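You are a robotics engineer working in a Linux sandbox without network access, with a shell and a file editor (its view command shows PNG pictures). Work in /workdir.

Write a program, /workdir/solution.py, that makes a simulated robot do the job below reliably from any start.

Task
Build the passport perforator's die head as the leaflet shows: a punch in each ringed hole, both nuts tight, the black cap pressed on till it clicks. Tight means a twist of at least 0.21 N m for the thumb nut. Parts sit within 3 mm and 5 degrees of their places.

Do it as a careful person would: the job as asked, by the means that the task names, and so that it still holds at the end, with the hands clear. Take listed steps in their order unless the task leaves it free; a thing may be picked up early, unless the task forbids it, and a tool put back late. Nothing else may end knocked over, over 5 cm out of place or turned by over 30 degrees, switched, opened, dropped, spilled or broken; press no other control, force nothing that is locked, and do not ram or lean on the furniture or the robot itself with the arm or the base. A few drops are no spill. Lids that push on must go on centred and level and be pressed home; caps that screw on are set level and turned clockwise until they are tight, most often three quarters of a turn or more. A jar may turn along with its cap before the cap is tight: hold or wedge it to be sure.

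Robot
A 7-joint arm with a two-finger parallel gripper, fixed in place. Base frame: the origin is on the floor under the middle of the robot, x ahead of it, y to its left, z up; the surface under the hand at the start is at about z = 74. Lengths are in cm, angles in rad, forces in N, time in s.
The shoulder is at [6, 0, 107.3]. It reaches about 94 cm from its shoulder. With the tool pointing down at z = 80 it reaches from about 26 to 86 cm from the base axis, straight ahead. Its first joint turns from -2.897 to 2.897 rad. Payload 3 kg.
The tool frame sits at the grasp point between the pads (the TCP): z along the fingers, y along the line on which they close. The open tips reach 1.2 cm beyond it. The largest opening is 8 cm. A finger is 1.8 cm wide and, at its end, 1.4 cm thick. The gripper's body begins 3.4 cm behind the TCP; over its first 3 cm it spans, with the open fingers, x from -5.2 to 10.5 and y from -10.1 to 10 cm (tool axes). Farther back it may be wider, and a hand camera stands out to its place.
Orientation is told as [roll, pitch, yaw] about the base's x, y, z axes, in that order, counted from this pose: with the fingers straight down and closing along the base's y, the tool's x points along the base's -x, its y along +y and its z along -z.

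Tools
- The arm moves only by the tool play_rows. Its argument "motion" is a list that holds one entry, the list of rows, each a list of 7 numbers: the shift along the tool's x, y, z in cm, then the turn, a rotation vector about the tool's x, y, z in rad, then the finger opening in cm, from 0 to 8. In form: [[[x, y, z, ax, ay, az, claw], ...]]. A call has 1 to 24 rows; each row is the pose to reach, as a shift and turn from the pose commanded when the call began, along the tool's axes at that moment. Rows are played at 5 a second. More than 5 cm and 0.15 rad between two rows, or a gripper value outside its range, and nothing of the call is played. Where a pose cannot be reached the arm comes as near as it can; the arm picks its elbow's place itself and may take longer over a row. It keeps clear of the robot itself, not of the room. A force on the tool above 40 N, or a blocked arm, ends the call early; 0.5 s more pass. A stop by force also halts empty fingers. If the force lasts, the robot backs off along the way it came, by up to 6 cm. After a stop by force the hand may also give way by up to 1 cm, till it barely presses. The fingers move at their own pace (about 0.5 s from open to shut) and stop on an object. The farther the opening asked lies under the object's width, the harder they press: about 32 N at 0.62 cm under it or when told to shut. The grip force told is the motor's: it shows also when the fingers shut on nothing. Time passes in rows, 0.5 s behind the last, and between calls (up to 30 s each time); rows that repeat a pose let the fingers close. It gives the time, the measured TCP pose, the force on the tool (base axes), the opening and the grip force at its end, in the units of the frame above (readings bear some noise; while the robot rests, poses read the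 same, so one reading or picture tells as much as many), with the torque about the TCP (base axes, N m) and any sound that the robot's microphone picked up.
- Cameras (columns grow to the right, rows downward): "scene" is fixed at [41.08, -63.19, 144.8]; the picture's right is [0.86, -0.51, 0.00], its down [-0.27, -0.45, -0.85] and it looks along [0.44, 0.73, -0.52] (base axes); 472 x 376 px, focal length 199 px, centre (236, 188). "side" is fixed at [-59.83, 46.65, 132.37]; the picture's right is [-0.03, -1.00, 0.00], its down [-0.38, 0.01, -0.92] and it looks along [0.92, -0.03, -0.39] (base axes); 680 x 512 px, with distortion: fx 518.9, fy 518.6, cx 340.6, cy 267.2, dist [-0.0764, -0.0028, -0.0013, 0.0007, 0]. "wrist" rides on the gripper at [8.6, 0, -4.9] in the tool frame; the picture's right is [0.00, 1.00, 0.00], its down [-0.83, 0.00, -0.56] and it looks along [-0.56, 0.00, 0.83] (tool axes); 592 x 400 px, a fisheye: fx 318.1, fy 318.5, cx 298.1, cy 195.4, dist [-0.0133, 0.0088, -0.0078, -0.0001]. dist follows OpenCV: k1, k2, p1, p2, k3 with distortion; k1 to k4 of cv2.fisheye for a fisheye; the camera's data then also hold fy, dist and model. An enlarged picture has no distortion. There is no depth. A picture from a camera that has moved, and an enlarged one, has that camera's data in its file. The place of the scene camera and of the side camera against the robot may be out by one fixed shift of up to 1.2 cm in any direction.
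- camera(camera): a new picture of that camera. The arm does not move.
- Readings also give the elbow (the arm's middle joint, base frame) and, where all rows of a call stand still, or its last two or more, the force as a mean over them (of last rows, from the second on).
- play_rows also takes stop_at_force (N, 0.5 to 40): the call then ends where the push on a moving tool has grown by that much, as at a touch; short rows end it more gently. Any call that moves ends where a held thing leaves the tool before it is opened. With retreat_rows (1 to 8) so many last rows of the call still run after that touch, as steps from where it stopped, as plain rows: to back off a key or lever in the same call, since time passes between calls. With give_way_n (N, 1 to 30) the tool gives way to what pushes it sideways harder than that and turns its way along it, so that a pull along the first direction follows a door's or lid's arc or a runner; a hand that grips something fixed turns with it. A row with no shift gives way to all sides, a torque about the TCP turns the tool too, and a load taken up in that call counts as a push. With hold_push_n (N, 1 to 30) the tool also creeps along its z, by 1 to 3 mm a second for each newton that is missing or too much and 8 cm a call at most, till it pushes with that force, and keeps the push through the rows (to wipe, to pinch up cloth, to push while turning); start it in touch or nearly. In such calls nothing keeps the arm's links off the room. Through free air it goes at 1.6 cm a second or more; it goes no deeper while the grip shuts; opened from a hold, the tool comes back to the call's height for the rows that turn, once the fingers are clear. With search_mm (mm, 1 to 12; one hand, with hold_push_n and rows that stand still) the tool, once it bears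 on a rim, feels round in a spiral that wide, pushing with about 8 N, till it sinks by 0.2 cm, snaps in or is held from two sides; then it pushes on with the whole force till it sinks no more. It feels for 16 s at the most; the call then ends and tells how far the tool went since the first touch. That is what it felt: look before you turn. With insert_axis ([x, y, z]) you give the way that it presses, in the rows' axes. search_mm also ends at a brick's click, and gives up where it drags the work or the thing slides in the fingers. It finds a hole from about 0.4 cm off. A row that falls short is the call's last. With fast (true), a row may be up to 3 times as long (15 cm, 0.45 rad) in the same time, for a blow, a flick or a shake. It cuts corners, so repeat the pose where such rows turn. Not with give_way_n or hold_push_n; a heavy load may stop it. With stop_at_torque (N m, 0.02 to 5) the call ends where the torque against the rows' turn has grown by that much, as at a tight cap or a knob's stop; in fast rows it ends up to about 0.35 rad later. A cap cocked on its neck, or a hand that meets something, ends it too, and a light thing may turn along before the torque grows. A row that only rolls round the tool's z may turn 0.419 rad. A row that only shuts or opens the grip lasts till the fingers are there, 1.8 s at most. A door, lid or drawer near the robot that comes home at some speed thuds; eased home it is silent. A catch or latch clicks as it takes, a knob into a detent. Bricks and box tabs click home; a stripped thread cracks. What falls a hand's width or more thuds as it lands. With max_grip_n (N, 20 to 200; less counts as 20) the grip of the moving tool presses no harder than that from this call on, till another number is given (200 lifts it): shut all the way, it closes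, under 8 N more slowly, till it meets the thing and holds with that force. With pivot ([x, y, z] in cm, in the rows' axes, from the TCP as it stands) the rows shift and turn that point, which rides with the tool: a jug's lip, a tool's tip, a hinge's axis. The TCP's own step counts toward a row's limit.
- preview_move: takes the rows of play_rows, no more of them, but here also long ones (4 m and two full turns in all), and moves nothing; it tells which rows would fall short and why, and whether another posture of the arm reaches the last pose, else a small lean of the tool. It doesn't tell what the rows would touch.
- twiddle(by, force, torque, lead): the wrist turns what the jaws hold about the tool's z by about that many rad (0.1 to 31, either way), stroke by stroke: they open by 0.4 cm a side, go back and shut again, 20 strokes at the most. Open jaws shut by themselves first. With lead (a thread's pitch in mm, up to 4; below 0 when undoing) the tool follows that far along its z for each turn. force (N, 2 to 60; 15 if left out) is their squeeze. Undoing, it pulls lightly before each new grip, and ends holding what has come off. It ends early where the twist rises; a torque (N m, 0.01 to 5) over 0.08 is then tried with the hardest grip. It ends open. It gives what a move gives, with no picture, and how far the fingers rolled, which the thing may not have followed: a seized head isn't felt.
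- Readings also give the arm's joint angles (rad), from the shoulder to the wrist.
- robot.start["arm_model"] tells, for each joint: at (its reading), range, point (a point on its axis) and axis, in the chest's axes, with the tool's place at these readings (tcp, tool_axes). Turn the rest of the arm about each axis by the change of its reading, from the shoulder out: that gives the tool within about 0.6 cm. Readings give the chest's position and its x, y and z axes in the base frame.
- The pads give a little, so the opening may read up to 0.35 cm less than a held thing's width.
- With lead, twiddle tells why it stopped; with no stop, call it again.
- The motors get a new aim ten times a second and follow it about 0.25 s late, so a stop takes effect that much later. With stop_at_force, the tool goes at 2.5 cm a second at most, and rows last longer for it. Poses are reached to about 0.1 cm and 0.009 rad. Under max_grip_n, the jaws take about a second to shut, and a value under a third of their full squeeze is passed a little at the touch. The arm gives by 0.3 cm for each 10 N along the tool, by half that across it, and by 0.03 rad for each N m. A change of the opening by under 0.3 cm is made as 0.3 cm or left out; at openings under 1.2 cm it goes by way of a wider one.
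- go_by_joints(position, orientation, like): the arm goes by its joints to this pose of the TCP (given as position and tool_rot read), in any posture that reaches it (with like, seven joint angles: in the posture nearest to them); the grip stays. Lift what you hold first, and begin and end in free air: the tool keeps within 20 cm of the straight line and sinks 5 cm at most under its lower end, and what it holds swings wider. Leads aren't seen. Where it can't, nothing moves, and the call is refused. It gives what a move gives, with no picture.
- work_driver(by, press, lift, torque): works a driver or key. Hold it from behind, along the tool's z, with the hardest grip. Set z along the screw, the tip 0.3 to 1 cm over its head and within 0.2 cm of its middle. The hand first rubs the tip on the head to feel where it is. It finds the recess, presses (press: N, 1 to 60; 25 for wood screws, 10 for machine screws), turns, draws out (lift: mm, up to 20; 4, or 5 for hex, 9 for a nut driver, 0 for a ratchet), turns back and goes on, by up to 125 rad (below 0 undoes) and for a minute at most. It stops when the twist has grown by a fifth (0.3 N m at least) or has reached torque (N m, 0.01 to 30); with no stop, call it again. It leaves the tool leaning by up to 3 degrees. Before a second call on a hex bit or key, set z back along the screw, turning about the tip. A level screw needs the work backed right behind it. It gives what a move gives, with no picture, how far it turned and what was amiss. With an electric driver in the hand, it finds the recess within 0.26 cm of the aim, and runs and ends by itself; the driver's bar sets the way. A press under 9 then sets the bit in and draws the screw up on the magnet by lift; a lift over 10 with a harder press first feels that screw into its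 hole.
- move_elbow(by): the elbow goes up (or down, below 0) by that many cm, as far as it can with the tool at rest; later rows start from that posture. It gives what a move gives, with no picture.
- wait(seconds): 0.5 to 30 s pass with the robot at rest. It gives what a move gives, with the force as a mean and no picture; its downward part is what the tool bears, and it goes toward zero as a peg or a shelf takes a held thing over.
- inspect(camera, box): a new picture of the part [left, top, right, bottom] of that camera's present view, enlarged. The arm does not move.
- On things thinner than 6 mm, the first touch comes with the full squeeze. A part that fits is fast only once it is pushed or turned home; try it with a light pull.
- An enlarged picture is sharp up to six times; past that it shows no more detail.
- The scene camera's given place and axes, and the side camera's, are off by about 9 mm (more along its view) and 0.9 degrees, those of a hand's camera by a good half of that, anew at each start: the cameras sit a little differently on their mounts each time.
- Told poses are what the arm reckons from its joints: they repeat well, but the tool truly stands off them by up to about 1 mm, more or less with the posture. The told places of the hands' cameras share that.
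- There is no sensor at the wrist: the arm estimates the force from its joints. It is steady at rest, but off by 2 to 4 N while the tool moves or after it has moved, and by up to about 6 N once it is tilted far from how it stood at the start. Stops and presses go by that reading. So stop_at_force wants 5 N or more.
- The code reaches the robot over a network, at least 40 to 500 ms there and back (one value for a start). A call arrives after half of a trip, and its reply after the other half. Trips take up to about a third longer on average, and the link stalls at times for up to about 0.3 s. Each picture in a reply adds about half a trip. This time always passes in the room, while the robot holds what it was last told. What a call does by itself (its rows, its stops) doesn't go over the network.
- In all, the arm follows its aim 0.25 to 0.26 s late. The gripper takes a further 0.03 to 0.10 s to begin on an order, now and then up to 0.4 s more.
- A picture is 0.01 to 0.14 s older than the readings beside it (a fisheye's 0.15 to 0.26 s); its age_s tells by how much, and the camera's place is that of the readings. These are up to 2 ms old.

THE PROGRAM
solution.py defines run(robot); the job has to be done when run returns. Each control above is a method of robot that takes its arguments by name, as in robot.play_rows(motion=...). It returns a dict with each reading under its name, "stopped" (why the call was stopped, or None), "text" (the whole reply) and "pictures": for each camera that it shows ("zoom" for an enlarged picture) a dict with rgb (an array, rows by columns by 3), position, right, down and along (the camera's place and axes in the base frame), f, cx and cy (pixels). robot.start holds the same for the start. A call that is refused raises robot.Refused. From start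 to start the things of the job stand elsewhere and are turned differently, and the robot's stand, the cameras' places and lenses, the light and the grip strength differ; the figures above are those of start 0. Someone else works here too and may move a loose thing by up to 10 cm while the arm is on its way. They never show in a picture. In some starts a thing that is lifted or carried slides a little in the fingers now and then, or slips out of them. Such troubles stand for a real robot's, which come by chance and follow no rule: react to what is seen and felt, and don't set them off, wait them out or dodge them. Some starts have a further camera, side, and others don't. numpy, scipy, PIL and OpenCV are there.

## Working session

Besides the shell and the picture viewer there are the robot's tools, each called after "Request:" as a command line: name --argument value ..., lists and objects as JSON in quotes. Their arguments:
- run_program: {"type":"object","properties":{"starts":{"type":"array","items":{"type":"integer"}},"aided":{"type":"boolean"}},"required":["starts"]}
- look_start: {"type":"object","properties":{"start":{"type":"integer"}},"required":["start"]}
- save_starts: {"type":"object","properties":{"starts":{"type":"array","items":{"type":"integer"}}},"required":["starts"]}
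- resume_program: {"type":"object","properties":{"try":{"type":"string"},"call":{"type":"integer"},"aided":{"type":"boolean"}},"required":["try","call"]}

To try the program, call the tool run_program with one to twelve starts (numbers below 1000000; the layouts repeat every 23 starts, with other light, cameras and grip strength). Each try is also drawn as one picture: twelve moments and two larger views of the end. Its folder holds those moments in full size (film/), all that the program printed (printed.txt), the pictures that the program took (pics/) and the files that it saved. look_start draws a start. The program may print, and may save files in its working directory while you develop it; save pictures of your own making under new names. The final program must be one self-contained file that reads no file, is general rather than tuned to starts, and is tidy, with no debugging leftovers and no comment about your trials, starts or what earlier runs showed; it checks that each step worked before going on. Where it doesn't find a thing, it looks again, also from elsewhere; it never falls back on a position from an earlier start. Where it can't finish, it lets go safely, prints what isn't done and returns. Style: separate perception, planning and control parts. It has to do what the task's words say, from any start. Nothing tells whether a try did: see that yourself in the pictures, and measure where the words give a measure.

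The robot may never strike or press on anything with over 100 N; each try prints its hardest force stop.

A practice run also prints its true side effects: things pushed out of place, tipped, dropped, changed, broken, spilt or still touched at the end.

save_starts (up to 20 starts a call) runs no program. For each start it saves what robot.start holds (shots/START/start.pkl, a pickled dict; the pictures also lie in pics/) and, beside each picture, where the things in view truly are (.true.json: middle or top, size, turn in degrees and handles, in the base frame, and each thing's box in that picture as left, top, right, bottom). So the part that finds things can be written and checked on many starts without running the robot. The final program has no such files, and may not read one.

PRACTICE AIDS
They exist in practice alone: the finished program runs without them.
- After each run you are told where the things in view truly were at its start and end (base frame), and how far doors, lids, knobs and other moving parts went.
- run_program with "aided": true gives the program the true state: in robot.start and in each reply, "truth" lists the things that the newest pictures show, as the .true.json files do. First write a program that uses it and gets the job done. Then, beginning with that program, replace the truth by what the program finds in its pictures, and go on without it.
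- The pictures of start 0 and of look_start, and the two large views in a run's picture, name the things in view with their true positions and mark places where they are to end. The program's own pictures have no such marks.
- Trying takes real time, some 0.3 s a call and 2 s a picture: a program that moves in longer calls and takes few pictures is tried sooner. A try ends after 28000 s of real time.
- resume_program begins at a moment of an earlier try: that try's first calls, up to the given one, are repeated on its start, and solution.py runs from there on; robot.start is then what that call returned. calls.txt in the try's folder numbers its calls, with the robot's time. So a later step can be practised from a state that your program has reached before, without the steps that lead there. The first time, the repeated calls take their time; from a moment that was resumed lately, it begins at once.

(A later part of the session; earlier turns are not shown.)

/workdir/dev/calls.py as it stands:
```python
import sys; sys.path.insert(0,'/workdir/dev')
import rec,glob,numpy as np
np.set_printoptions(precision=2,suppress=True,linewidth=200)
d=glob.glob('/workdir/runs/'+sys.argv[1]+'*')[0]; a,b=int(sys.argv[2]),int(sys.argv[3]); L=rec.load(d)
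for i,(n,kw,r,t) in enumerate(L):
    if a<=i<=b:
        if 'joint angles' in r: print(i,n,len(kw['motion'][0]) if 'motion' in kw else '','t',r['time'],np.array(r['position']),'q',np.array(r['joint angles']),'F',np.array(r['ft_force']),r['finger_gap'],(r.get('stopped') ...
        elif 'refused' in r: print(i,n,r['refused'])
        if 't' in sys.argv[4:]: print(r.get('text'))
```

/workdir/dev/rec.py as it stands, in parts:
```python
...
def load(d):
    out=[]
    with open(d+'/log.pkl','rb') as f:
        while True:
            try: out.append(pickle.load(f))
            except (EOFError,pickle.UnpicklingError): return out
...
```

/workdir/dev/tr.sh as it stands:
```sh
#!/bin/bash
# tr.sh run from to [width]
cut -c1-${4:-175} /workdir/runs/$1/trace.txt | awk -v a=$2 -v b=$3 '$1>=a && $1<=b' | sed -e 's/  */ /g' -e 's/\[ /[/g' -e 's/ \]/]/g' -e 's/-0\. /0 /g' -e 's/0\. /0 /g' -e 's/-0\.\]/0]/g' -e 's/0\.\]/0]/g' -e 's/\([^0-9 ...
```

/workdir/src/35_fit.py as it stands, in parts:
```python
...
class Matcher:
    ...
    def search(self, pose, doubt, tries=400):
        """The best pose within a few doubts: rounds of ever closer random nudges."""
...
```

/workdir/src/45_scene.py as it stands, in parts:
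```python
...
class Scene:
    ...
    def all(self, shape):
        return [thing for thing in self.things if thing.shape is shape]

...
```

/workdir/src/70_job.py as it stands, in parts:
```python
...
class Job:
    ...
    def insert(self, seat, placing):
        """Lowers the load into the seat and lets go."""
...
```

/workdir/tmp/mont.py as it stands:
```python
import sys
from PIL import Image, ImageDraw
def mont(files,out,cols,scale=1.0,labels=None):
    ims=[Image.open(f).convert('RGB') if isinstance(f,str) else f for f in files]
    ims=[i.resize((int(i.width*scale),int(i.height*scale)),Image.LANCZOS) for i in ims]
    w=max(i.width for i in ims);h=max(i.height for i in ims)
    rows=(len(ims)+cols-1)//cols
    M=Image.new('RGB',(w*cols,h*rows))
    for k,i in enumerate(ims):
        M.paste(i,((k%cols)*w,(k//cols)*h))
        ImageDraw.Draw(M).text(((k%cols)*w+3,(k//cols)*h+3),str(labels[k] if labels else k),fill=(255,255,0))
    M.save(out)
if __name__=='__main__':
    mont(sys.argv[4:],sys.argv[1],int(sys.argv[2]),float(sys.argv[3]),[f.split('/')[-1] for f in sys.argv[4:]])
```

View /workdir/runs/021_start19/film.png

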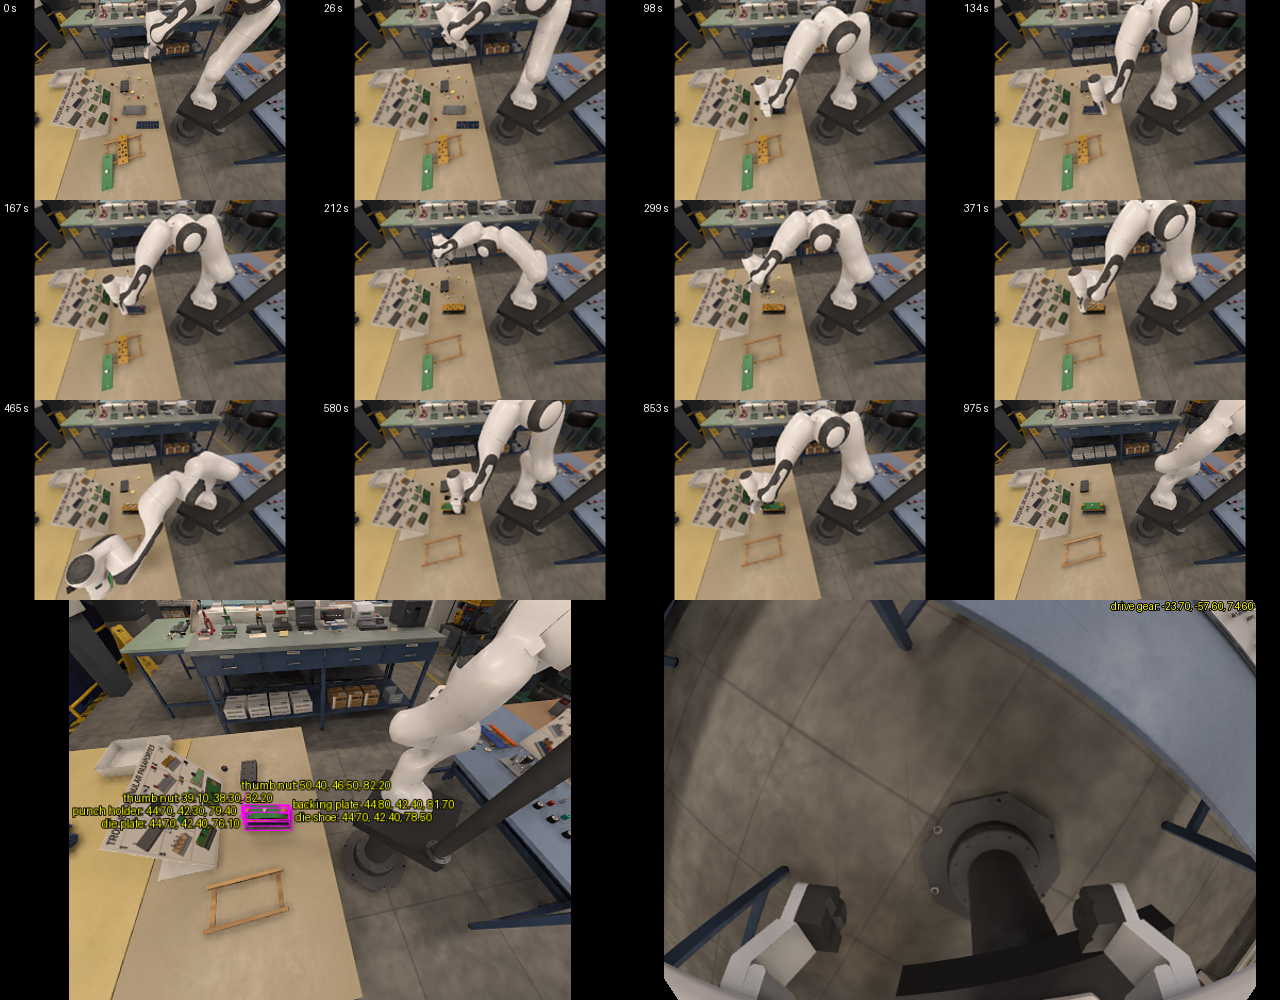

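```bash
cd /workdir; cat > dev/slips.py <<'E'
"slips.py prefix...: where held things left the tool"
import sys; sys.path.insert(0,'/workdir/dev')
import rec,glob,numpy as np
np.set_printoptions(precision=1,suppress=True,linewidth=200)
for p in sys.argv[1:]:
  for d in sorted(glob.glob('/workdir/runs/'+p+'*')):
    try: L=rec.load(d)
    except FileNotFoundError: continue
    g=None; k=0
    for i,(n,kw,r,t) in enumerate(L):
        if 'position' not in r: continue
        if n=='play_rows' and len(kw['motion'][0])==1 and kw['motion'][0][0][6]==0 and r['finger_gap']>.5: g=(i,r['time'],np.array(r['position']),r['finger_gap']); k+=1
        if 'left the tool' in (r.get('stopped') or '') and g: print(d[-11:],'pick',k,'call',i,'gap',g[3],'dt %.1f'%(r['time']-g[1]),'from',g[2],'at',np.array(r['position']),'dist %.1f'%np.linalg.norm(np.array(r['position'])-g[2]))
E
python dev/slips.py 018 019 020 021; dev/tr.sh 021_start13 49 66; echo; dev/tr.sh 021_start20 122 142; echo; dev/tr.sh 021_start4 174 182
```

```text
020_start15 pick 1 call 48 gap 5.58 dt 4.8 from [20.2 41.3 75.5] at [51.8 37.1 87.8] dist 34.1
020_start15 pick 5 call 118 gap 1.9 dt 6.6 from [50.2 16.  76.3] at [43.3 40.5 87.2] dist 27.7
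021_start18 pick 8 call 135 gap 1.22 dt 1.3 from [82.1 14.4 77.7] at [82.1 14.4 83.6] dist 5.9
021_start19 pick 13 call 233 gap 1.22 dt 1.6 from [33.3 28.5 77.7] at [33.2 28.3 83.7] dist 6.0
 49 113.8 lined [-.01 0 .22] [.03 .01 0]
 50 115.5 feel e [.02 -.03 6.59] stopped in row 5: the force on the tool changed by
 50 115.5 > wiggle
 52 122.6 feel e [-.07 -.03 5.67] stopped in row 6: the force on the tool changed by
 52 122.6 > wiggle
 54 129.1 feel e [-.01 0 5.64] stopped in row 3: the force on the tool changed by
 54 129.1 > wiggle
 56 135.5 feel e [-.01 -.02 5.64] stopped in row 3: the force on the tool changed by
 56 135.5 > wiggle
 57 140.6 MISHAP the die plate doesn't go home
 57 140.6 > recover None
 58 142.0 > fill die plate[0 0 1.8]
 58 142.0 > sight die plate[0 0 1.8]
 59 144.2 went [30.5 47.32 85.68]/[2.44 0 .04] e [.02 -.01 -.04] q [.08 2.26 -.03 -1.33]
 60 144.2 fit die plate .76 d [.04 -.06 -.2] [-.14 -.11 0] err [.06 -.03 .01]
 60 144.2 fit stack .65 d [-.05 0 -.11] [0 0 0] err [.06 .08 -.11]
 60 144.2 stack die shoe [33.46 52.59 73.89] 2.439 err [.06 .08 -.11]
 60 144.2 stack die shoe [33.47 52.59 73.88] 2.439 err [.06 .08 -.12]
 61 146.9 went [30.6 47.2 85.76]/[2.44 -.17 0] e [.07 0 .01] q [.19 2.31 .22 -1.57]
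 62 146.9 fit die plate .72 d [0 0 0] [0 0 0] err [.06 .01 -.02]
 62 146.9 fit stack .67 d [.01 -.09 -.03] [0 0 0] err [.07 -.01 -.03]
 62 146.9 stack die shoe [33.47 52.5 73.97] 2.438 err [.07 -.01 -.03]
 62 146.9 stack die shoe [33.48 52.51 73.96] 2.438 err [.08 0 -.04]
 62 146.9 = drop .60 [33.48 52.51 75.76]/[0 0 -.7] grip [-1.01 0 1.47]/[-3.14 -.17 0]
 62 146.9 > insert die plate[0 0 1.8] drop .60 [33.48 52.51 75.76]/[0 0 -.7]
 65 151.8 lined [0 .01 .22] [.03 0 0]

 125 232.9 lined [0 -.01 .02] [-.01 -.01 -.02]
 126 234.6 feel e [.05 .03 1.78] stopped in row 5: the force on the tool changed by
 126 234.6 > wiggle
 128 240.8 feel e [-.01 .03 1.75] stopped in row 3: the force on the tool changed by
 128 240.8 > wiggle
 130 247.1 feel e [.02 -.04 1.65] stopped in row 3: the force on the tool changed by
 130 247.1 > wiggle
 132 253.3 feel e [0 .05 1.64] stopped in row 3: the force on the tool changed by
 132 253.3 > wiggle
 133 258.2 MISHAP the punch doesn't go home
 133 258.2 > recover None
 134 259.5 > fill punch[-4.2 -1.8 -1.8]
 134 259.5 > sight punch[-4.2 -1.8 -1.8]
 135 261.4 went [52.46 42.73 85.26]/[2.41 -.01 .03] e [.05 0 -.01] q [-.09 1.87 .07 -1.71]
 137 261.4 fit punch .68 d [-.24 -.22 .14] [-.03 .02 0] err [-.07 .04 -.06]
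 137 261.4 fit stack .71 d [-.05 -.06 .09] [0 0 .01] err [.1 -.07 .09]
 137 261.4 stack die shoe [48. 43.92 74.09] 2.504 err [.1 -.07 .09]
 137 261.4 stack punch holder [48.02 43.93 79.] 2.501 err [.12 -.07 .1]
 137 261.4 = drop 1.05 [52.46 42.86 77.2]/[0 0 .58] grip [-.06 .03 3.52]/[1.83 0 .02]
 137 261.4 > insert punch[-4.2 -1.8 -1.8] drop 1.05 [52.46 42.86 77.2]/[0 0 .58]
 140 265.6 lined [.01 .01 .2] [.07 .01 0]
 141 268.7 feel e [-.03 .03 -.05] 
 141 268.7 > release 4.00
 142 269.8 fingers 2.3 2.28

 174 317.8 fit stack .69 d [.01 .01 .02] [0 0 0] err [.02 -.07 .02]
 174 317.8 stack die shoe [46.42 43.54 74.02] 2.310 err [.02 -.07 .02]
 174 317.8 fit punch .46 d [0 0 -.05] [0 0 0] err [.04 .04 -.02]
 174 317.8 > fill punch[0 1.8 -1.8]
 174 317.8 > pick punch@[74.08 23.74 74.] .
 176 323.9 swung
 176 323.9 went [74.11 23.66 83.68]/[.78 0 0] e [.03 -.08 -.02] q [.01 1.46 -.01 -.44]
 177 323.9 fit punch .69 d [-.03 -.1 0] [0 0 0] err [.05 -.06 0]
 177 323.9 chk punch block .92 d [-.05 -.07 0] [0 0 0] err [-.04 .03 0]
 177 323.9 chk punch .50 d [-.02 -.09 0] [0 0 0] err [.03 .04 0]
 179 329.4 feel e [-.03 .01 .61] stopped in row 13: the force on the tool changed b
 179 329.4 MISHAP the fingers didn't get down round the punch [74.05 23.64 75.9]
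 179 329.4 > recover [74.05 23.64 75.9]
 180 330.5 fingers 3.28 3.3
 181 331.9 > look_round [74.05 23.64 75.9]
 182 336.8 went [73.04 25.54 93.68]/[-1.07 .25 0] e [.05 -.03 -.01] q [-.17 1.39 .39 1.19]
```

```bash
cd /workdir; dev/tr.sh 021_start13 39 49; echo; dev/tr.sh 021_start20 116 126; echo; python dev/calls.py 021_start4 178 179 t;  python dev/calls.py 021_start13 49 57; python dev/calls.py 021_start20 125 133
```

```text
 39 87.6 fit die plate .92 d [.03 -.06 .02] [-.01 0 0] err [.02 -.01 .01]
 41 98.5 feel e [.08 .05 -.04] 
 42 101.1 fingers .0 5.6
 43 102.8 > sight die plate[0 0 1.8]
 45 108.8 went [30.35 47.23 85.93]/[2.44 -.01 .05] e [.04 -.03 .01] q [.04 2.25 .01 -1.36]
 46 108.8 fit die plate .76 d [-.06 -.05 .05] [-.01 .01 0] err [.1 -.01 .07]
 46 108.8 fit stack .69 d [.11 .03 -.12] [0 0 0] err [.11 .06 -.12]
 46 108.8 stack die shoe [33.51 52.57 73.88] 2.439 err [.11 .06 -.12]
 46 108.8 stack die shoe [33.51 52.58 73.87] 2.439 err [.11 .07 -.13]
 46 108.8 = drop .60 [33.51 52.58 75.67]/[0 0 -.7] grip [-1.07 -.01 1.27]/[3.14 0 -.04]
 46 108.8 > insert die plate[0 0 1.8] drop .60 [33.51 52.58 75.67]/[0 0 -.7]
 49 113.8 lined [-.01 0 .22] [.03 .01 0]

 116 220.6 fingers .0 1.18
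 117 222.1 > sight punch[-4.2 -1.8 -1.8]
 118 226.4 went [52.56 42.92 85.3]/[2.4 -.01 -.01] e [.06 -.02 .04] q [-.14 1.9 .12 -1.74]
 120 226.4 fit punch .42 d [.2 .26 .02] [.02 -.03 0] err [.19 .24 -.05]
 120 226.4 fit stack .72 d [-.01 -.05 .11] [0 0 0] err [.15 -.03 .11]
 120 226.4 stack die shoe [48.05 43.98 74.11] 2.498 err [.15 -.03 .11]
 120 226.4 stack punch holder [48.05 43.97 79.01] 2.499 err [.15 -.03 .11]
 120 226.4 = drop .90 [52.49 42.9 77.21]/[0 0 .58] grip [-.03 -.3 3.65]/[1.83 -.03 0]
 120 226.4 > insert punch[-4.2 -1.8 -1.8] drop .90 [52.49 42.9 77.21]/[0 0 .58]
 125 232.9 lined [0 -.01 .02] [-.01 -.01 -.02]
 126 234.6 feel e [.05 .03 1.78] stopped in row 5: the force on the tool changed by
 126 234.6 > wiggle

178 play_rows 2 t 326.0 [74.1  23.68 83.69] q [ 0.33  0.82  0.01  1.46 -0.01  0.87 -0.45] F [-1.2 -0.2 -3.8] 2.28 
time: 326.0
position: [74.1, 23.68, 83.69]
tool_rot: [0.0, 0.0, 0.784]
ft_force: [-1.2, -0.2, -3.8]
wrist_torque: [-0.12, -0.36, 0.13]
finger_gap: 2.28
finger_force: 0.1
joint angles: [0.33, 0.817, 0.007, 1.457, -0.007, 0.867, -0.445]
elbow: [33.09, 9.3, 122.9]
joints allow a turn about the tool's z of: [2.793, -3.491]
chest position: [-0.01, -0.01, 107.31]
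chest axes: [[1.0, 0.0, 0.0], [0.0, 1.0, 0.0], [0.0, 0.0, 1.0]]
179 play_rows 16 t 329.4 [74.02 23.65 78.31] q [ 0.33  0.91  0.01  1.44 -0.01  0.79 -0.44] F [ 2.3  1.2 -0.7] 2.28 stopped in row 13: the force on the tool changed by as much as was ask
time: 329.4
position: [74.02, 23.65, 78.31]
tool_rot: [0.0, 0.0, 0.784]
ft_force: [2.3, 1.2, -0.7]
wrist_torque: [-0.13, 0.25, -0.19]
finger_gap: 2.28
finger_force: 0.1
joint angles: [0.328, 0.913, 0.009, 1.435, -0.01, 0.794, -0.443]
elbow: [34.4, 9.71, 120.1]
joints allow a turn about the tool's z of: [2.793, -3.665]
chest position: [-0.01, -0.01, 107.31]
chest axes: [[1.0, 0.0, 0.0], [0.0, 1.0, 0.0], [0.0, 0.0, 1.0]]
stopped in row 13: the force on the tool changed by as much as was asked; the commanded pose now lies on the row's line, as far along as the tool got
49 play_rows 2 t 113.8 [34.34 51.91 84.65] q [ 1.03  0.47  0.04  2.04 -0.01  0.67 -1.37] F [-1.6 -0.3 -2.7] 5.6 
50 play_rows 24 t 115.5 [34.37 51.88 84.12] q [ 1.03  0.48  0.04  2.04 -0.01  0.65 -1.37] F [-1.6  0.8 -1.7] 5.6 stopped in row 5: the force on the tool changed by as much as was aske
51 play_rows 21 t 120.6 [34.27 51.92 84.03] q [ 1.03  0.48  0.04  2.04 -0.01  0.65 -1.36] F [-1.3 -0.9 -4. ] 5.6 
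52 play_rows 24 t 122.6 [34.25 51.87 83.2 ] q [ 1.03  0.5   0.04  2.04 -0.02  0.63 -1.36] F [-1.7 -1.2 -1.5] 5.6 stopped in row 6: the force on the tool changed by as much as was aske
53 play_rows 21 t 127.7 [34.27 51.91 83.17] q [ 1.03  0.5   0.04  2.03 -0.02  0.64 -1.35] F [-2.5 -0.7  0.4] 5.6 
54 play_rows 24 t 129.1 [34.25 51.89 83.17] q [ 1.02  0.5   0.04  2.04 -0.02  0.64 -1.35] F [-0.8 -1.1 -2. ] 5.6 stopped in row 3: the force on the tool changed by as much as was aske
55 play_rows 21 t 134.2 [34.27 51.92 83.16] q [ 1.02  0.5   0.05  2.04 -0.02  0.64 -1.35] F [-2.6  0.   0. ] 5.6 
56 play_rows 24 t 135.5 [34.25 51.89 83.17] q [ 1.02  0.5   0.05  2.04 -0.02  0.63 -1.35] F [-1.2 -0.7 -2.1] 5.6 stopped in row 3: the force on the tool changed by as much as was aske
57 play_rows 21 t 140.6 [34.24 51.95 83.12] q [ 1.02  0.5   0.06  2.04 -0.03  0.64 -1.34] F [-2.5  0.2 -0.5] 5.6 
125 play_rows 2 t 232.9 [52.41 42.72 83.99] q [ 0.87  0.58 -0.13  1.87  0.12  0.73 -1.74] F [ 1.   0.6 -0.2] 1.18 
126 play_rows 12 t 234.6 [52.46 42.75 83.55] q [ 0.87  0.59 -0.13  1.87  0.12  0.72 -1.74] F [0.1 0.5 2. ] 1.18 stopped in row 5: the force on the tool changed by as much as was aske
127 play_rows 21 t 239.5 [52.34 42.76 83.54] q [ 0.86  0.59 -0.12  1.87  0.12  0.72 -1.74] F [-0.5  2.5  4.8] 1.18 
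128 play_rows 10 t 240.8 [52.39 42.78 83.52] q [ 0.86  0.59 -0.12  1.87  0.11  0.72 -1.73] F [-0.5  0.9  2. ] 1.22 stopped in row 3: the force on the tool changed by as much as was aske
129 play_rows 21 t 245.7 [52.39 42.76 83.49] q [ 0.85  0.59 -0.11  1.87  0.12  0.72 -1.74] F [-1.7  2.1  4. ] 1.22 
130 play_rows 9 t 247.1 [52.41 42.73 83.42] q [ 0.84  0.59 -0.11  1.87  0.11  0.72 -1.74] F [0.5 1.5 0.7] 1.22 stopped in row 3: the force on the tool changed by as much as was aske
131 play_rows 21 t 252.0 [52.35 42.72 83.42] q [ 0.84  0.59 -0.1   1.87  0.1   0.72 -1.73] F [0.4 1.4 2.9] 1.22 
132 play_rows 9 t 253.3 [52.38 42.77 83.41] q [ 0.84  0.59 -0.1   1.87  0.1   0.72 -1.73] F [-1.2  1.8  3.4] 1.22 stopped in row 3: the force on the tool changed by as much as was aske
133 play_rows 21 t 258.2 [52.35 42.76 83.38] q [ 0.83  0.59 -0.1   1.87  0.1   0.72 -1.73] F [-1.2  1.5  3.9] 1.18 
```

```bash
cd /workdir; for r in runs/021*; do echo $r; awk '/> insert/{n=$5" "$6} /feel e/{f=$0} /> wiggle/{sub(/.*feel e/,"",f); print "   ",$1,n,substr(f,1,22)}' $r/trace.txt; done; echo; python - <<'E'
import sys,glob,pickle,numpy as np,re
np.set_printoptions(precision=2,suppress=True,linewidth=200)
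import collections
D=collections.defaultdict(list)
for d in sorted(glob.glob('/workdir/runs/021*')):
    for l in open(d+'/trace.txt'):
        m=re.search(r'> sight ([a-z ]+)',l)
        if m: cur=m.group(1); first=True
        m=re.search(r'= drop .* grip \[(.*?)\]/\[(.*?)\]',l)
        if m: D[cur].append([float(x) for x in (m.group(1)+' '+m.group(2)).split()])
        m=re.search(r'fit ([a-z ]+) ([-.\d]+) d',l)
        if m: D['r '+m.group(1)].append(float(m.group(2)))
for k,v in D.items():
    v=np.array(v)
    if k[:2]=='r ': print(k,len(v),np.percentile(v,[0,2,10,50,90]))
    else: print(k,len(v),'x',np.percentile(v[:,0],[0,10,50,90,100]),'y',np.percentile(v[:,1],[0,10,50,90,100]))
E
```

```text
runs/021_start13
    50 die plate[0.  [ 0.02 -0.03  6.59] s
    52 die plate[0.  [-0.07 -0.03  5.67] s
    54 die plate[0.  [-0.01  0.    5.64] s
    56 die plate[0.  [-0.01 -0.02  5.64] s
    85 spring[-7. 0.  [0.   0.03 3.97] stop
    288 thumb nut[-7.  [-0.   -0.    0.67] s
runs/021_start17
    156 punch holder[0.  [ 0.07 -0.    1.74] s
    158 punch holder[0.  [-0.02  0.01  0.8 ] s
    309 backing plate[0.  [0.01 0.03 0.36] stop
    345 thumb nut[7.  [-0.05  0.02  0.72] s
runs/021_start18
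    105 punch holder[0.  [-0.02  0.07  2.44] s
runs/021_start19
    107 punch holder[0.  [0.01 0.04 0.75] stop
    275 backing plate[0.  [-0.03  0.    1.95] s
    277 backing plate[0.  [0.09 0.01 1.11] stop
runs/021_start2
    275 thumb nut[-7.  [ 0.03 -0.    0.76] s
runs/021_start20
    126 punch[-4.2 -1.8  [0.05 0.03 1.78] stop
    128 punch[-4.2 -1.8  [-0.01  0.03  1.75] s
    130 punch[-4.2 -1.8  [ 0.02 -0.04  1.65] s
    132 punch[-4.2 -1.8  [0.   0.05 1.64] stop
    276 backing plate[0.  [0.01 0.01 0.26] 
runs/021_start4
    102 punch holder[0.  [ 0.02 -0.04  1.7 ] s
    287 thumb nut[-7.  [-0.04  0.01  0.79] s
runs/021_start5
    53 die plate[0.  [-0.01 -0.04  5.08] s
    274 thumb nut[-7.  [-0.   -0.    0.73] s

r die plate 28 [0.09 0.1  0.72 0.81 0.91]
r stack 344 [0.46 0.5  0.55 0.67 0.76]
die plate 9 x [-1.93 -1.57 -1.03 -0.98 -0.96] y [-0.01 -0.01  0.    0.    0.01]
r spring 48 [0.74 0.74 0.77 0.83 0.92]
spring 16 x [-0.54 -0.08 -0.02  0.08  0.3 ] y [0.   0.   0.01 0.03 0.03]
r punch holder 25 [0.64 0.68 0.79 0.88 0.91]
punch holder 8 x [-0.04 -0.03  0.03  0.77  2.02] y [-0.01 -0.    0.    0.    0.01]
r punch 199 [0.36 0.4  0.46 0.62 0.73]
punch 65 x [-0.52 -0.11 -0.03  0.06  0.84] y [-0.3  -0.04  0.04  0.07  0.11]
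r backing plate 24 [0.38 0.48 0.61 0.71 0.79]
backing plate 8 x [-0.47 -0.37  0.05  0.15  0.33] y [-0.04 -0.03 -0.01  0.01  0.01]
r thumb nut 131 [0.5  0.56 0.62 0.7  0.76]
thumb nut 16 x [-0.38 -0.03  0.05  0.12  0.16] y [-0.01  0.    0.01  0.02  0.03]
r cap 25 [-0.02  0.    0.03  0.79  0.86]
cap 7 x [-0.04 -0.03  0.02  0.07  0.13] y [-0.01  0.    0.01  0.02  0.03]
r plate rest 1 [0.75 0.75 0.75 0.75 0.75]
r punch block 2 [0.92 0.92 0.92 0.92 0.92]
```

```bash
cd /workdir; tail -qn1 runs/021*/printed.txt; python - <<'E'
import sys; sys.path.insert(0,'dev')
import rec,glob,numpy as np
np.set_printoptions(precision=2,suppress=True,linewidth=200)
for d in sorted(glob.glob('/workdir/runs/021*')):
    L=rec.load(d); out=[]
    for i,(n,kw,r,t) in enumerate(L):
        if n=='twiddle': out.append('TW%s(%.2f)'%('s' if r.get('stopped') else '-',r['wrist_torque'][2]))
        if n=='play_rows':
            rows=np.array(kw['motion'][0])
            if len(rows)>3 and (rows[:,6]==0).all() and abs(rows[-1,5])>1 and abs(rows[-1,:2]).max()<.3 and abs(rows[-1,2])<.5: out.append('%.2f'%r['wrist_torque'][2])
    print(d[-7:],' '.join(out))
print([r['text'] for n,kw,r,t in L if n=='twiddle'][0][-700:])
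E
```

```text
calls 413 sim 917 real 1758 cpu 113 MB 200
calls 457 sim 866 real 1748 cpu 156 MB 213
calls 421 sim 917 real 1823 cpu 115 MB 213
calls 453 sim 975 real 1998 cpu 128 MB 214
calls 402 sim 799 real 1596 cpu 107 MB 215
calls 421 sim 939 real 1987 cpu 107 MB 215
calls 423 sim 908 real 1819 cpu 110 MB 206
calls 402 sim 745 real 1485 cpu 108 MB 215
start13 -0.09 -0.22 -0.16 -0.26 -0.26 -0.23 -0.27 -0.27 -0.23 -0.21 -0.11 -0.12 -0.34 -0.24 -0.31 TWs(-0.18) -0.08 TWs(-0.26) 0.20
start17 0.15 0.15 0.00 0.14 -0.04 0.20 -0.15 0.07 0.13 0.05 0.11 -0.01 0.09 0.05 0.17 TWs(0.06) 0.17 TWs(0.05) 0.00
start18 -0.09 -0.08 -0.13 -0.13 -0.06 -0.09 -0.30 -0.04 -0.18 -0.21 -0.35 -0.08 -0.13 -0.14 -0.09 -0.18 TWs(-0.20) 0.02 TWs(-0.10) -0.03
start19 -0.03 -0.06 -0.05 -0.13 -0.02 -0.06 0.00 -0.09 -0.15 -0.10 -0.03 -0.02 -0.11 -0.05 -0.05 -0.03 TWs(-0.07) -0.05 TW-(-0.16) TW-(0.00) -0.01
_start2 0.14 0.07 0.07 -0.01 0.04 -0.01 0.10 0.19 0.17 0.10 0.18 0.18 0.00 0.00 0.29 TWs(-0.03) 0.22 TWs(0.03) 0.00
start20 0.04 0.01 -0.07 -0.04 0.04 0.08 0.05 0.01 0.13 0.16 0.01 0.08 0.09 0.02 0.01 0.06 TW-(-0.02) TW-(0.00) 0.15 TWs(0.07) 0.24
_start4 -0.01 -0.19 -0.05 -0.12 -0.12 -0.11 0.04 -0.05 -0.04 -0.15 -0.05 0.06 -0.23 0.13 -0.05 -0.17 TWs(-0.02) -0.04 TW-(-0.03) TWs(-0.11) 0.19
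_start5 0.16 0.07 0.00 -0.11 0.17 -0.04 0.20 0.07 -0.01 0.06 0.05 0.18 0.01 0.04 0.15 0.22 TWs(0.07) 0.59 TWs(0.09) 0.43
time: 658.6
position: [62.4, 30.01, 83.15]
tool_rot: [0.005, -0.004, 1.264]
ft_force: [1.1, 1.3, 0.3]
mean force: [1.11, 1.26, 0.14]
wrist_torque: [0.17, 0.05, 0.07]
finger_gap: 4.21
finger_force: 0.0
joint angles: [0.169, 0.635, 0.337, 1.857, -0.3, 0.702, -0.586]
elbow: [30.18, 6.9, 128.11]
chest position: [0.01, -0.02, 107.31]
chest axes: [[1.0, 0.0, 0.0], [0.0, 1.0, 0.0], [0.0, 0.0, 1.0]]
fingers rolled: 3.735
strokes: 4
stopped: the twist at the wrist rose to the torque asked for
```

```bash
cd /workdir; ls runs/021_start19; python - <<'E'
import sys; sys.path.insert(0,'dev')
import rec,glob,numpy as np
np.set_printoptions(precision=2,suppress=True,linewidth=200)
for d in ['021_start19','021_start20','021_start5']:
    L=rec.load('runs/'+d); print(d); on=False
    for i,(n,kw,r,t) in enumerate(L):
        if n=='twiddle' and not on: on=True; 
        if n=='twiddle': print(i,'TW',r.get('stopped'),r['text'].splitlines()[-3:-1])
        if i>345 and n=='inspect':
            N=[x for x in r.get('truth',[]) if x['name']=='thumb nut']
            print(i,[(x['centre'],x.get('yaw'),x.get('foot_top_z')) for x in N])
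        if i>345 and n=='play_rows':
            rows=np.array(kw['motion'][0])
            if len(rows)>3 and (rows[:,6]==0).all() and abs(rows[-1,5])>1: print(i,'stroke',len(rows),r['wrist_torque'],r['finger_gap'],r['finger_force'])
print(N[0])
E
```

```text
calls.txt
film
film.png
fits.pkl
log.pkl
pics
printed.txt
solution.py
trace.txt
021_start19
352 [([39.1, 38.3, 82.2], 22.0, [81.5, 83.0]), ([50.4, 46.5, 83.0], -13.0, [82.2, 83.7])]
355 stroke 13 [-0.15, -0.08, -0.15] 2.74 23.8
357 stroke 13 [0.09, -0.2, -0.1] 2.7 24.3
359 stroke 13 [-0.36, -0.13, -0.03] 2.77 23.2
361 stroke 13 [-0.16, -0.04, -0.02] 2.77 23.3
363 stroke 13 [0.15, -0.26, -0.11] 2.7 23.8
365 stroke 13 [0.31, -0.19, -0.05] 2.77 24.7
367 stroke 13 [-0.18, -0.14, -0.05] 2.7 23.7
369 stroke 13 [-0.07, 0.28, -0.03] 2.77 24.4
374 [([39.1, 38.3, 82.2], 22.0, [81.5, 83.0]), ([50.4, 46.5, 82.3], 129.0, [81.5, 83.0])]
377 [([39.1, 38.3, 82.2], 22.0, [81.5, 83.0]), ([50.4, 46.5, 82.3], 129.0, [81.5, 83.0])]
379 TW the twist at the wrist rose to the torque asked for ['fingers rolled: 2.356', 'strokes: 3']
382 [([39.1, 38.3, 82.2], -93.0, [81.4, 82.9]), ([50.4, 46.5, 82.3], 129.0, [81.5, 83.0])]
385 stroke 7 [-0.22, -0.34, -0.05] 2.77 23.6
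389 [([39.1, 38.3, 82.2], -101.0, [81.4, 82.9]), ([50.4, 46.5, 82.3], 129.0, [81.5, 83.0])]
392 [([39.1, 38.3, 82.2], -101.0, [81.4, 82.9]), ([50.4, 46.5, 82.3], 129.0, [81.5, 83.0])]
394 TW None ['stops so far: 1, the hardest at 40 N', 'fingers rolled: 12.008']
395 TW None ['stops so far: 1, the hardest at 40 N', 'fingers rolled: 12.008']
398 [([39.1, 38.3, 82.2], -101.0, [81.4, 82.9]), ([50.4, 46.5, 82.2], -46.0, [81.5, 83.0])]
401 stroke 7 [0.06, -0.12, -0.01] 2.77 24.2
405 [([39.1, 38.3, 82.2], -101.0, [81.4, 82.9]), ([50.4, 46.5, 82.2], -46.0, [81.5, 83.0])]
021_start20
349 stroke 12 [0.12, 0.15, 0.13] 2.74 25.6
351 stroke 12 [0.11, 0.0, 0.16] 2.7 26.0
353 stroke 12 [-0.01, -0.12, 0.01] 2.7 25.2
355 stroke 12 [-0.18, -0.13, 0.08] 2.74 25.9
357 stroke 12 [-0.03, -0.08, 0.09] 2.7 25.6
359 stroke 12 [0.01, 0.11, 0.02] 2.7 26.2
361 stroke 12 [-0.07, 0.0, 0.01] 2.74 26.0
363 stroke 12 [-0.1, 0.07, 0.06] 2.74 26.3
368 [([42.3, 48.2, 82.3], 128.0, [81.5, 83.0]), ([53.5, 39.8, 82.3], -34.0, [81.5, 83.0])]
371 [([42.3, 48.2, 82.3], 128.0, [81.5, 83.0]), ([53.5, 39.8, 82.3], -34.0, [81.5, 83.0])]
373 TW None ['chest axes: [[1.0, 0.0, 0.0], [0.0, 1.0, 0.0], [0.0, 0.0, 1.0]]', 'fingers rolled: 12.008']
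374 TW None ['chest axes: [[1.0, 0.0, 0.0], [0.0, 1.0, 0.0], [0.0, 0.0, 1.0]]', 'fingers rolled: 7.47']
377 [([42.3, 48.2, 82.3], 129.0, [81.5, 83.0]), ([53.4, 39.8, 82.2], 39.0, [81.4, 82.9])]
380 stroke 7 [-0.09, 0.29, 0.15] 2.74 26.1
384 [([42.3, 48.2, 82.3], 129.0, [81.5, 83.0]), ([53.4, 39.8, 82.2], 36.0, [81.4, 82.9])]
387 [([42.3, 48.2, 82.3], 129.0, [81.5, 83.0]), ([53.4, 39.8, 82.2], 36.0, [81.4, 82.9])]
389 TW the twist at the wrist rose to the torque asked for ['fingers rolled: 4.259', 'strokes: 4']
392 [([42.3, 48.2, 82.2], 76.0, [81.5, 83.0]), ([53.4, 39.8, 82.2], 36.0, [81.4, 82.9])]
395 stroke 7 [-0.14, -0.03, 0.24] 2.7 26.2
399 [([42.3, 48.2, 82.2], 51.0, [81.5, 83.0]), ([53.4, 39.8, 82.2], 36.0, [81.4, 82.9])]
409 [([42.3, 48.2, 82.2], 51.0, [81.5, 83.0]), ([53.4, 39.8, 82.2], 36.0, [81.4, 82.9])]
021_start5
349 [([51.5, 38.9, 82.3], -9.0, [81.5, 83.0]), ([62.4, 30.0, 82.3], -110.0, [81.5, 83.0])]
352 [([51.5, 38.9, 82.3], -9.0, [81.5, 83.0]), ([62.4, 30.0, 82.3], -110.0, [81.5, 83.0])]
354 TW the twist at the wrist rose to the torque asked for ['fingers rolled: 3.735', 'strokes: 4']
357 [([51.5, 38.9, 82.3], -9.0, [81.5, 83.0]), ([62.4, 30.0, 82.2], 3.0, [81.4, 82.9])]
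360 stroke 7 [0.31, -0.01, 0.59] 2.73 40.7
364 [([51.5, 38.9, 82.3], -9.0, [81.5, 83.0]), ([62.4, 30.0, 82.2], -43.0, [81.4, 82.9])]
367 [([51.5, 38.9, 82.3], -9.0, [81.5, 83.0]), ([62.4, 30.0, 82.2], -43.0, [81.4, 82.9])]
369 TW the twist at the wrist rose to the torque asked for ['fingers rolled: 0.541', 'strokes: 2']
372 [([51.5, 38.9, 82.3], -30.0, [81.5, 83.0]), ([62.4, 30.0, 82.2], -43.0, [81.4, 82.9])]
375 stroke 7 [0.26, 0.14, 0.43] 2.68 40.8
379 [([51.5, 38.9, 82.2], -96.0, [81.5, 83.0]), ([62.3, 30.1, 82.2], -43.0, [81.4, 82.9])]
388 [([51.5, 38.9, 82.2], -96.0, [81.5, 83.0]), ([62.3, 30.1, 82.2], -43.0, [81.4, 82.9])]
{'name': 'thumb nut', 'centre': [51.5, 38.9, 82.2], 'size': [2.8, 2.8, 1.5], 'yaw': -96.0, 'tilt': 0, 'foot_top_z': [81.5, 83.0]}
```

```bash
cd /workdir; cat tmp/p1.py; cat dev/data.py; dev/tr.sh 020_start15 118 160 260 | head -50
```

```text
import sys; sys.path.insert(0,'/workdir/dev')
from lib import *
def sim(s):
    st,V,T,m,K=scene(s); k=Kinematics(st); here=toolpose(st); out=[]; t0=time.time(); fixed=[]
    for step in ASSEMBLY:
        for seat in step:
            base=next(t for t in K if t.shape is seat.base); loose=[t for t in K if t.shape is seat.shape and t not in fixed]
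            if not loose: out.append('MISSING'); continue
            th=min(loose,key=lambda t:t.pose.distance(base.pose)); P=Planner(k,[t for t in K if t is not th],here); goals=spun(seat.pose(base),seat.shape)
            def use(g):
                c=P.placing(g,goals[::1 if len(goals)==2 else 3],seat.entry,seat.drop)[1]; return min(c,4)
            g,c=P.grasp(th,use); n=th.shape.name[:2]
            if g is None: out.append(n+':NOGRASP'); th.pose=goals[0]; fixed.append(th); continue
            L=Load(th,g.tool.inverse()@th.pose,g.width); loc=th.pose.inverse()@g.tool; y,p,r=hand_angles(loc.R)
            r1=Planner(k,K,here).route(g.tool.raised(6),g.width+1); P.start=g.tool.raised(6)
            pl,c2=P.placing(L,goals,seat.entry,seat.drop)
            d='%s:%.1f'%(n,c)+('[x%.1f z%.2f p%.2f r%.2f w%.1f]'%(loc.p[0],loc.p[2],p,r,g.width) if th.shape in PLATES else '[p%.2f r%.2f]'%(p,r) if abs(p)+abs(r)>.01 else '')+('' if r1 else 'NOROUTE')
            if pl is None: d+='STAGE'; th.pose=goals[0]
            else:
                here=(pl.goal@L.grip.inverse()).raised(seat.entry+2); r2=P.route(here,g.width,L); th.pose=pl.goal
                d+=('d%.1f'%pl.drop if pl.drop else '')+('' if r2 else 'NOROUTE2')
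            if seat.shape is NUT: th.pose=th.pose.raised(-.75)
            out.append(d); fixed.append(th)
    print(s,'%.0fs'%(time.time()-t0),*out,flush=True)
for s in map(int,sys.argv[1:]): sim(s)
import sys,glob; sys.path.insert(0,'/workdir/dev'); sys.path.insert(0,'/workdir/tmp')
import rec, numpy as np
from mont import mont
from PIL import Image
def rundir(s): return glob.glob('/workdir/runs/01[567]_start%d'%s)[0]
def shots(d):
    "list of (picture, last reading), truth by name"
    L=rec.load(d); out=[]; last=None; T={}
    for n,kw,r,t in L:
        if 'position' in r: last=r
        for x in r.get('truth',[]): T[(x['name'],round(x['centre'][0]/3),round(x['centre'][1]/3))]=x
        if n in('camera','inspect'): out.append((list(rec.unpack(r)['pictures'].values())[0],last))
    U=[]
    for x in T.values():
        if not any(y['name']==x['name'] and np.linalg.norm(np.subtract(x['centre'],y['centre']))<1 for y in U): U.append(x)
    return rec.unpack(L[0][2]),out,U
 118 227.9 MISHAP the arm was stopped (the held thing left the tool; the commanded pose is now the measured one)
 118 227.9 > recover None
 119 228.9 fingers 1.0 .99
 120 229.9 > look_round [43.29 40.53 87.17]
 121 234.4 went [41.47 41.73 93.71]/[-.57 .24 0] e [.03 .01 .02] q [-.04 2.17 .33 1.15]
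 123 238.4 went [40.57 37.59 93.36]/[.82 .14 0] e [.02 .04 -.02] q [.05 2.23 -.01 .01]
 125 242.4 went [45.41 38.23 93.55]/[2.33 .2 0] e [-.03 -.03 -.01] q [.07 2.19 -.3 -1.3]
 127 246.6 went [42.11 39.53 93.77]/[-2.45 .45 0] e [.03 -.01 .01] q [.18 2.52 -.53 -2.56]
 128 246.6 fit stack .67 d [-.01 .2 .24] [0 0 0] err [.07 .04 .24]
 128 246.6 stack die shoe [47.48 35.05 74.24] 2.202 err [.07 .04 .24]
 128 246.6 fit punch holder .58 d [-.03 .02 .05] [0 0 0] err [.09 .17 .24]
 128 246.6 fit plate rest .74 d [0 .07 0] [0 0 0] err 
 128 246.6 scene 20 missing [] die shoe@[47.48 35.05 74.24] punch block@[74.31 17.75 74.] cap@[62.66 12.85 74.] leaflet@[67.23 39.13 74.]T.5 punch holder@[39.19 24.97 74.24] backing plate@[36.09 67.55 75.35]T.2 plate rest@[35.53 57.9 74.] thumb 
 128 246.6 > fill spring[7. 0 2.4]
 128 246.6 > pick spring@[32.34 37.81 75.] .
 130 257.9 swung
 130 257.9 went [31.53 35.81 81.64]/[-1.95 .37 0] e [-.03 -.03 .08] q [.21 2.76 -.3 -3.21]
 131 257.9 fit spring .83 d [-.07 -.17 0] [0 0 -.01] err [-.1 -.12 .1]
 131 257.9 chk punch holder .53 d [-.09 -.14 -.04] [0 0 0] err [0 .03 .2]
 133 262.0 feel e [-.01 -.01 -.02] 
 134 263.8 feel e [-.01 .01 -.02] 
 135 264.8 fingers .0 1.8
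 136 266.2 > sight spring[7. 0 2.4]
 136 266.2 = None grip [1.77 .02 1.27]/[0 1.2 -.01]
 136 266.2 > set_aside
 138 270.1 swung
 138 270.1 went [28.29 34.72 81.7]/[-1.61 .37 0] e [.02 0 .01] q [0 2.63 -1.4 -2.6]
 139 274.9 feel e [.04 .02 .01] 
 139 274.9 > release 6.00
 140 275.9 fingers 3.0 2.99
 141 277.3 > pick spring@[28.36 36.83 75.] .
 142 279.3 went [28.3 34.72 81.6]/[-1.6 .37 -.01] e [.02 .01 .04] q [.03 2.64 -1.34 -2.66]
 143 279.3 fit spring .79 d [.02 .04 0] [0 0 .01] err [.04 -.08 .1]
 143 279.3 chk punch holder .44 d [-.06 -.14 -.08] [0 0 0] err [.03 .03 .15]
 145 283.4 feel e [-.03 .03 0] 
 146 285.4 feel e [-.03 .05 .02] 
 147 286.5 fingers .0 1.77
 148 288.0 > sight spring[7. 0 2.4]
 148 288.0 = None grip [1.72 .03 1.29]/[0 1.2 0]
 148 288.0 > set_aside
 149 289.7 went [28.66 34.48 81.53]/[-1.61 .37 0] e [.03 -.03 -.05] q [-.03 2.66 -1.27 -2.72]
 150 294.8 feel e [-.01 -.05 .1] stopped in row 21: the force on the tool changed b
 150 294.8 > release 6.00
 151 295.8 fingers 3.0 2.99
 152 297.3 > pick spring@[28.76 36.58 75.] .
 153 299.3 went [28.65 34.48 81.56]/[-1.62 .37 0] e [-.01 .02 0] q [-.02 2.65 -1.3 -2.69]
 154 299.3 fit spring .79 d [-.03 -.02 0] [0 0 -.01] err [-.03 -.09 .1]
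 154 299.3 chk punch holder .47 d [-.06 -.13 -.1] [0 0 0] err [.03 .04 .14]
 156 303.4 feel e [.04 .02 .02] 
 157 305.4 feel e [-.04 -.06 -.04] 
```

```bash
cd /workdir; dev/tr.sh 021_start18 135 165 200 | grep -v "chk\|stack die\|stack punch" | tail -22; echo;  dev/tr.sh 021_start19 242 262 200 | grep -v "chk\|stack die\|stack punch" | tail -22; dev/tr.sh 021_start17 79 92 330 | grep "MISHAP\|pick\|fit spring"
```

```text
 146 292.9 > pick punch@[82.25 14.38 74.] .
 147 298.6 went [82.21 14.35 83.73]/[-3.14 0 0] e [-.04 -.03 .03] q [.08 1.06 -.09 -2.92]
 148 298.6 fit punch .68 d [.02 0 0] [0 0 0] err [.07 -.02 0]
 150 304.7 feel e [.07 .01 .01] 
 151 305.9 fingers .0 1.18
 152 307.4 > sight punch[-4.2 1.8 -1.8]
 153 312.0 went [60.13 41.14 85.15]/[-2.61 -.01 0] e [-.04 .01 .02] q [.24 1.67 -.2 -2.91]
 155 312.0 fit punch .68 d [.08 -.03 0] [0 -.03 0] err [.08 -.03 .03]
 155 312.0 fit stack .77 d [.17 -.2 .01] [0 0 0] err [.08 -.04 .01]
 155 312.0 = drop .90 [60.32 40.91 77.15]/[0 0 .55] grip [-.01 .08 3.72]/[3.14 -.03 .02]
 155 312.0 > insert punch[-4.2 1.8 -1.8] drop .90 [60.32 40.91 77.15]/[0 0 .55]
 158 316.6 lined [0 -.04 .27] [.02 -.02 -.02]
 159 320.0 feel e [.06 -.01 .04] 
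 159 320.0 > release 4.00
 160 321.2 fingers 2.3 2.28
 161 322.5 > confirm punch[-4.2 1.8 -1.8] punch@[60.38 40.89 78.08]
 162 322.5 fit stack .72 d [-.01 -.05 -.03] [0 0 0] err [.1 -.09 -.03]
 162 322.5 fit punch .43 d [-.01 0 .02] [0 0 0] err [.09 -.03 0]
 162 322.5 > fill punch[-2.1 0 -1.8]
 162 322.5 > pick punch@[81.97 1.94 74.] .
 163 327.7 went [82. 1.96 83.78]/[-3.14 0 0] e [.03 .02 .08] q [.07 1.19 -.07 -3.08]
 164 327.7 fit punch .58 d [.07 -.01 0] [0 0 0] err [.04 -.07 0]

 243 425.9 > pick punch@[33.32 28.38 74.] .
 245 434.8 swung
 245 434.8 went [33.35 28.36 83.67]/[-2.62 0 0] e [.03 -.02 -.03] q [0 2.74 0 -2.86]
 246 434.8 fit punch .60 d [.09 .06 0] [0 0 0] err [.12 .03 0]
 248 440.5 feel e [0 .08 .05] 
 249 441.7 fingers .0 1.22
 250 443.1 > sight punch[4.2 1.8 -1.8]
 251 446.7 went [47.19 46.37 85.21]/[-2.52 .01 -.01] e [.04 -.08 .05] q [.05 1.96 -.02 -2.9]
 253 446.7 fit punch .61 d [.01 -.02 -.1] [-.01 -.01 0] err [.08 .03 -.06]
 253 446.7 fit stack .64 d [.05 -.02 -.09] [0 0 0] err [.12 .09 -.09]
 253 446.7 = drop .60 [47.18 46.41 77.01]/[0 0 .1] grip [-.04 .11 3.86]/[-2.62 -.02 .02]
 253 446.7 > insert punch[4.2 1.8 -1.8] drop .60 [47.18 46.41 77.01]/[0 0 .1]
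 257 451.4 lined [-.02 .03 .14] [.01 .07 0]
 258 454.6 feel e [.03 -.04 -.02] 
 258 454.6 > release 4.00
 259 455.6 fingers 2.3 2.32
 260 456.8 > confirm punch[4.2 1.8 -1.8] punch@[47.18 46.39 77.58]
 261 456.8 fit stack .57 d [-.12 -.08 -.16] [0 .01 0] err [.03 .03 -.16]
 261 456.8 fit punch .42 d [.02 -.01 -.07] [0 .01 0] err [.01 -.07 -.25]
 261 456.8 > fill backing plate[0 0 6.9]
 261 456.8 > pick backing plate@[29.6 80.51 75.02] .
 262 465.4 went [29.29 80.45 83.2]/[-1.93 .23 .12] e [0 .01 -.02] q [.09 .79 -.28 -2.92]
 81 147.2 MISHAP things have moved round the die plate [10.07 56.74 75.13]
 91 165.6 > pick die plate@[18.81 61.67 74.02] .
```

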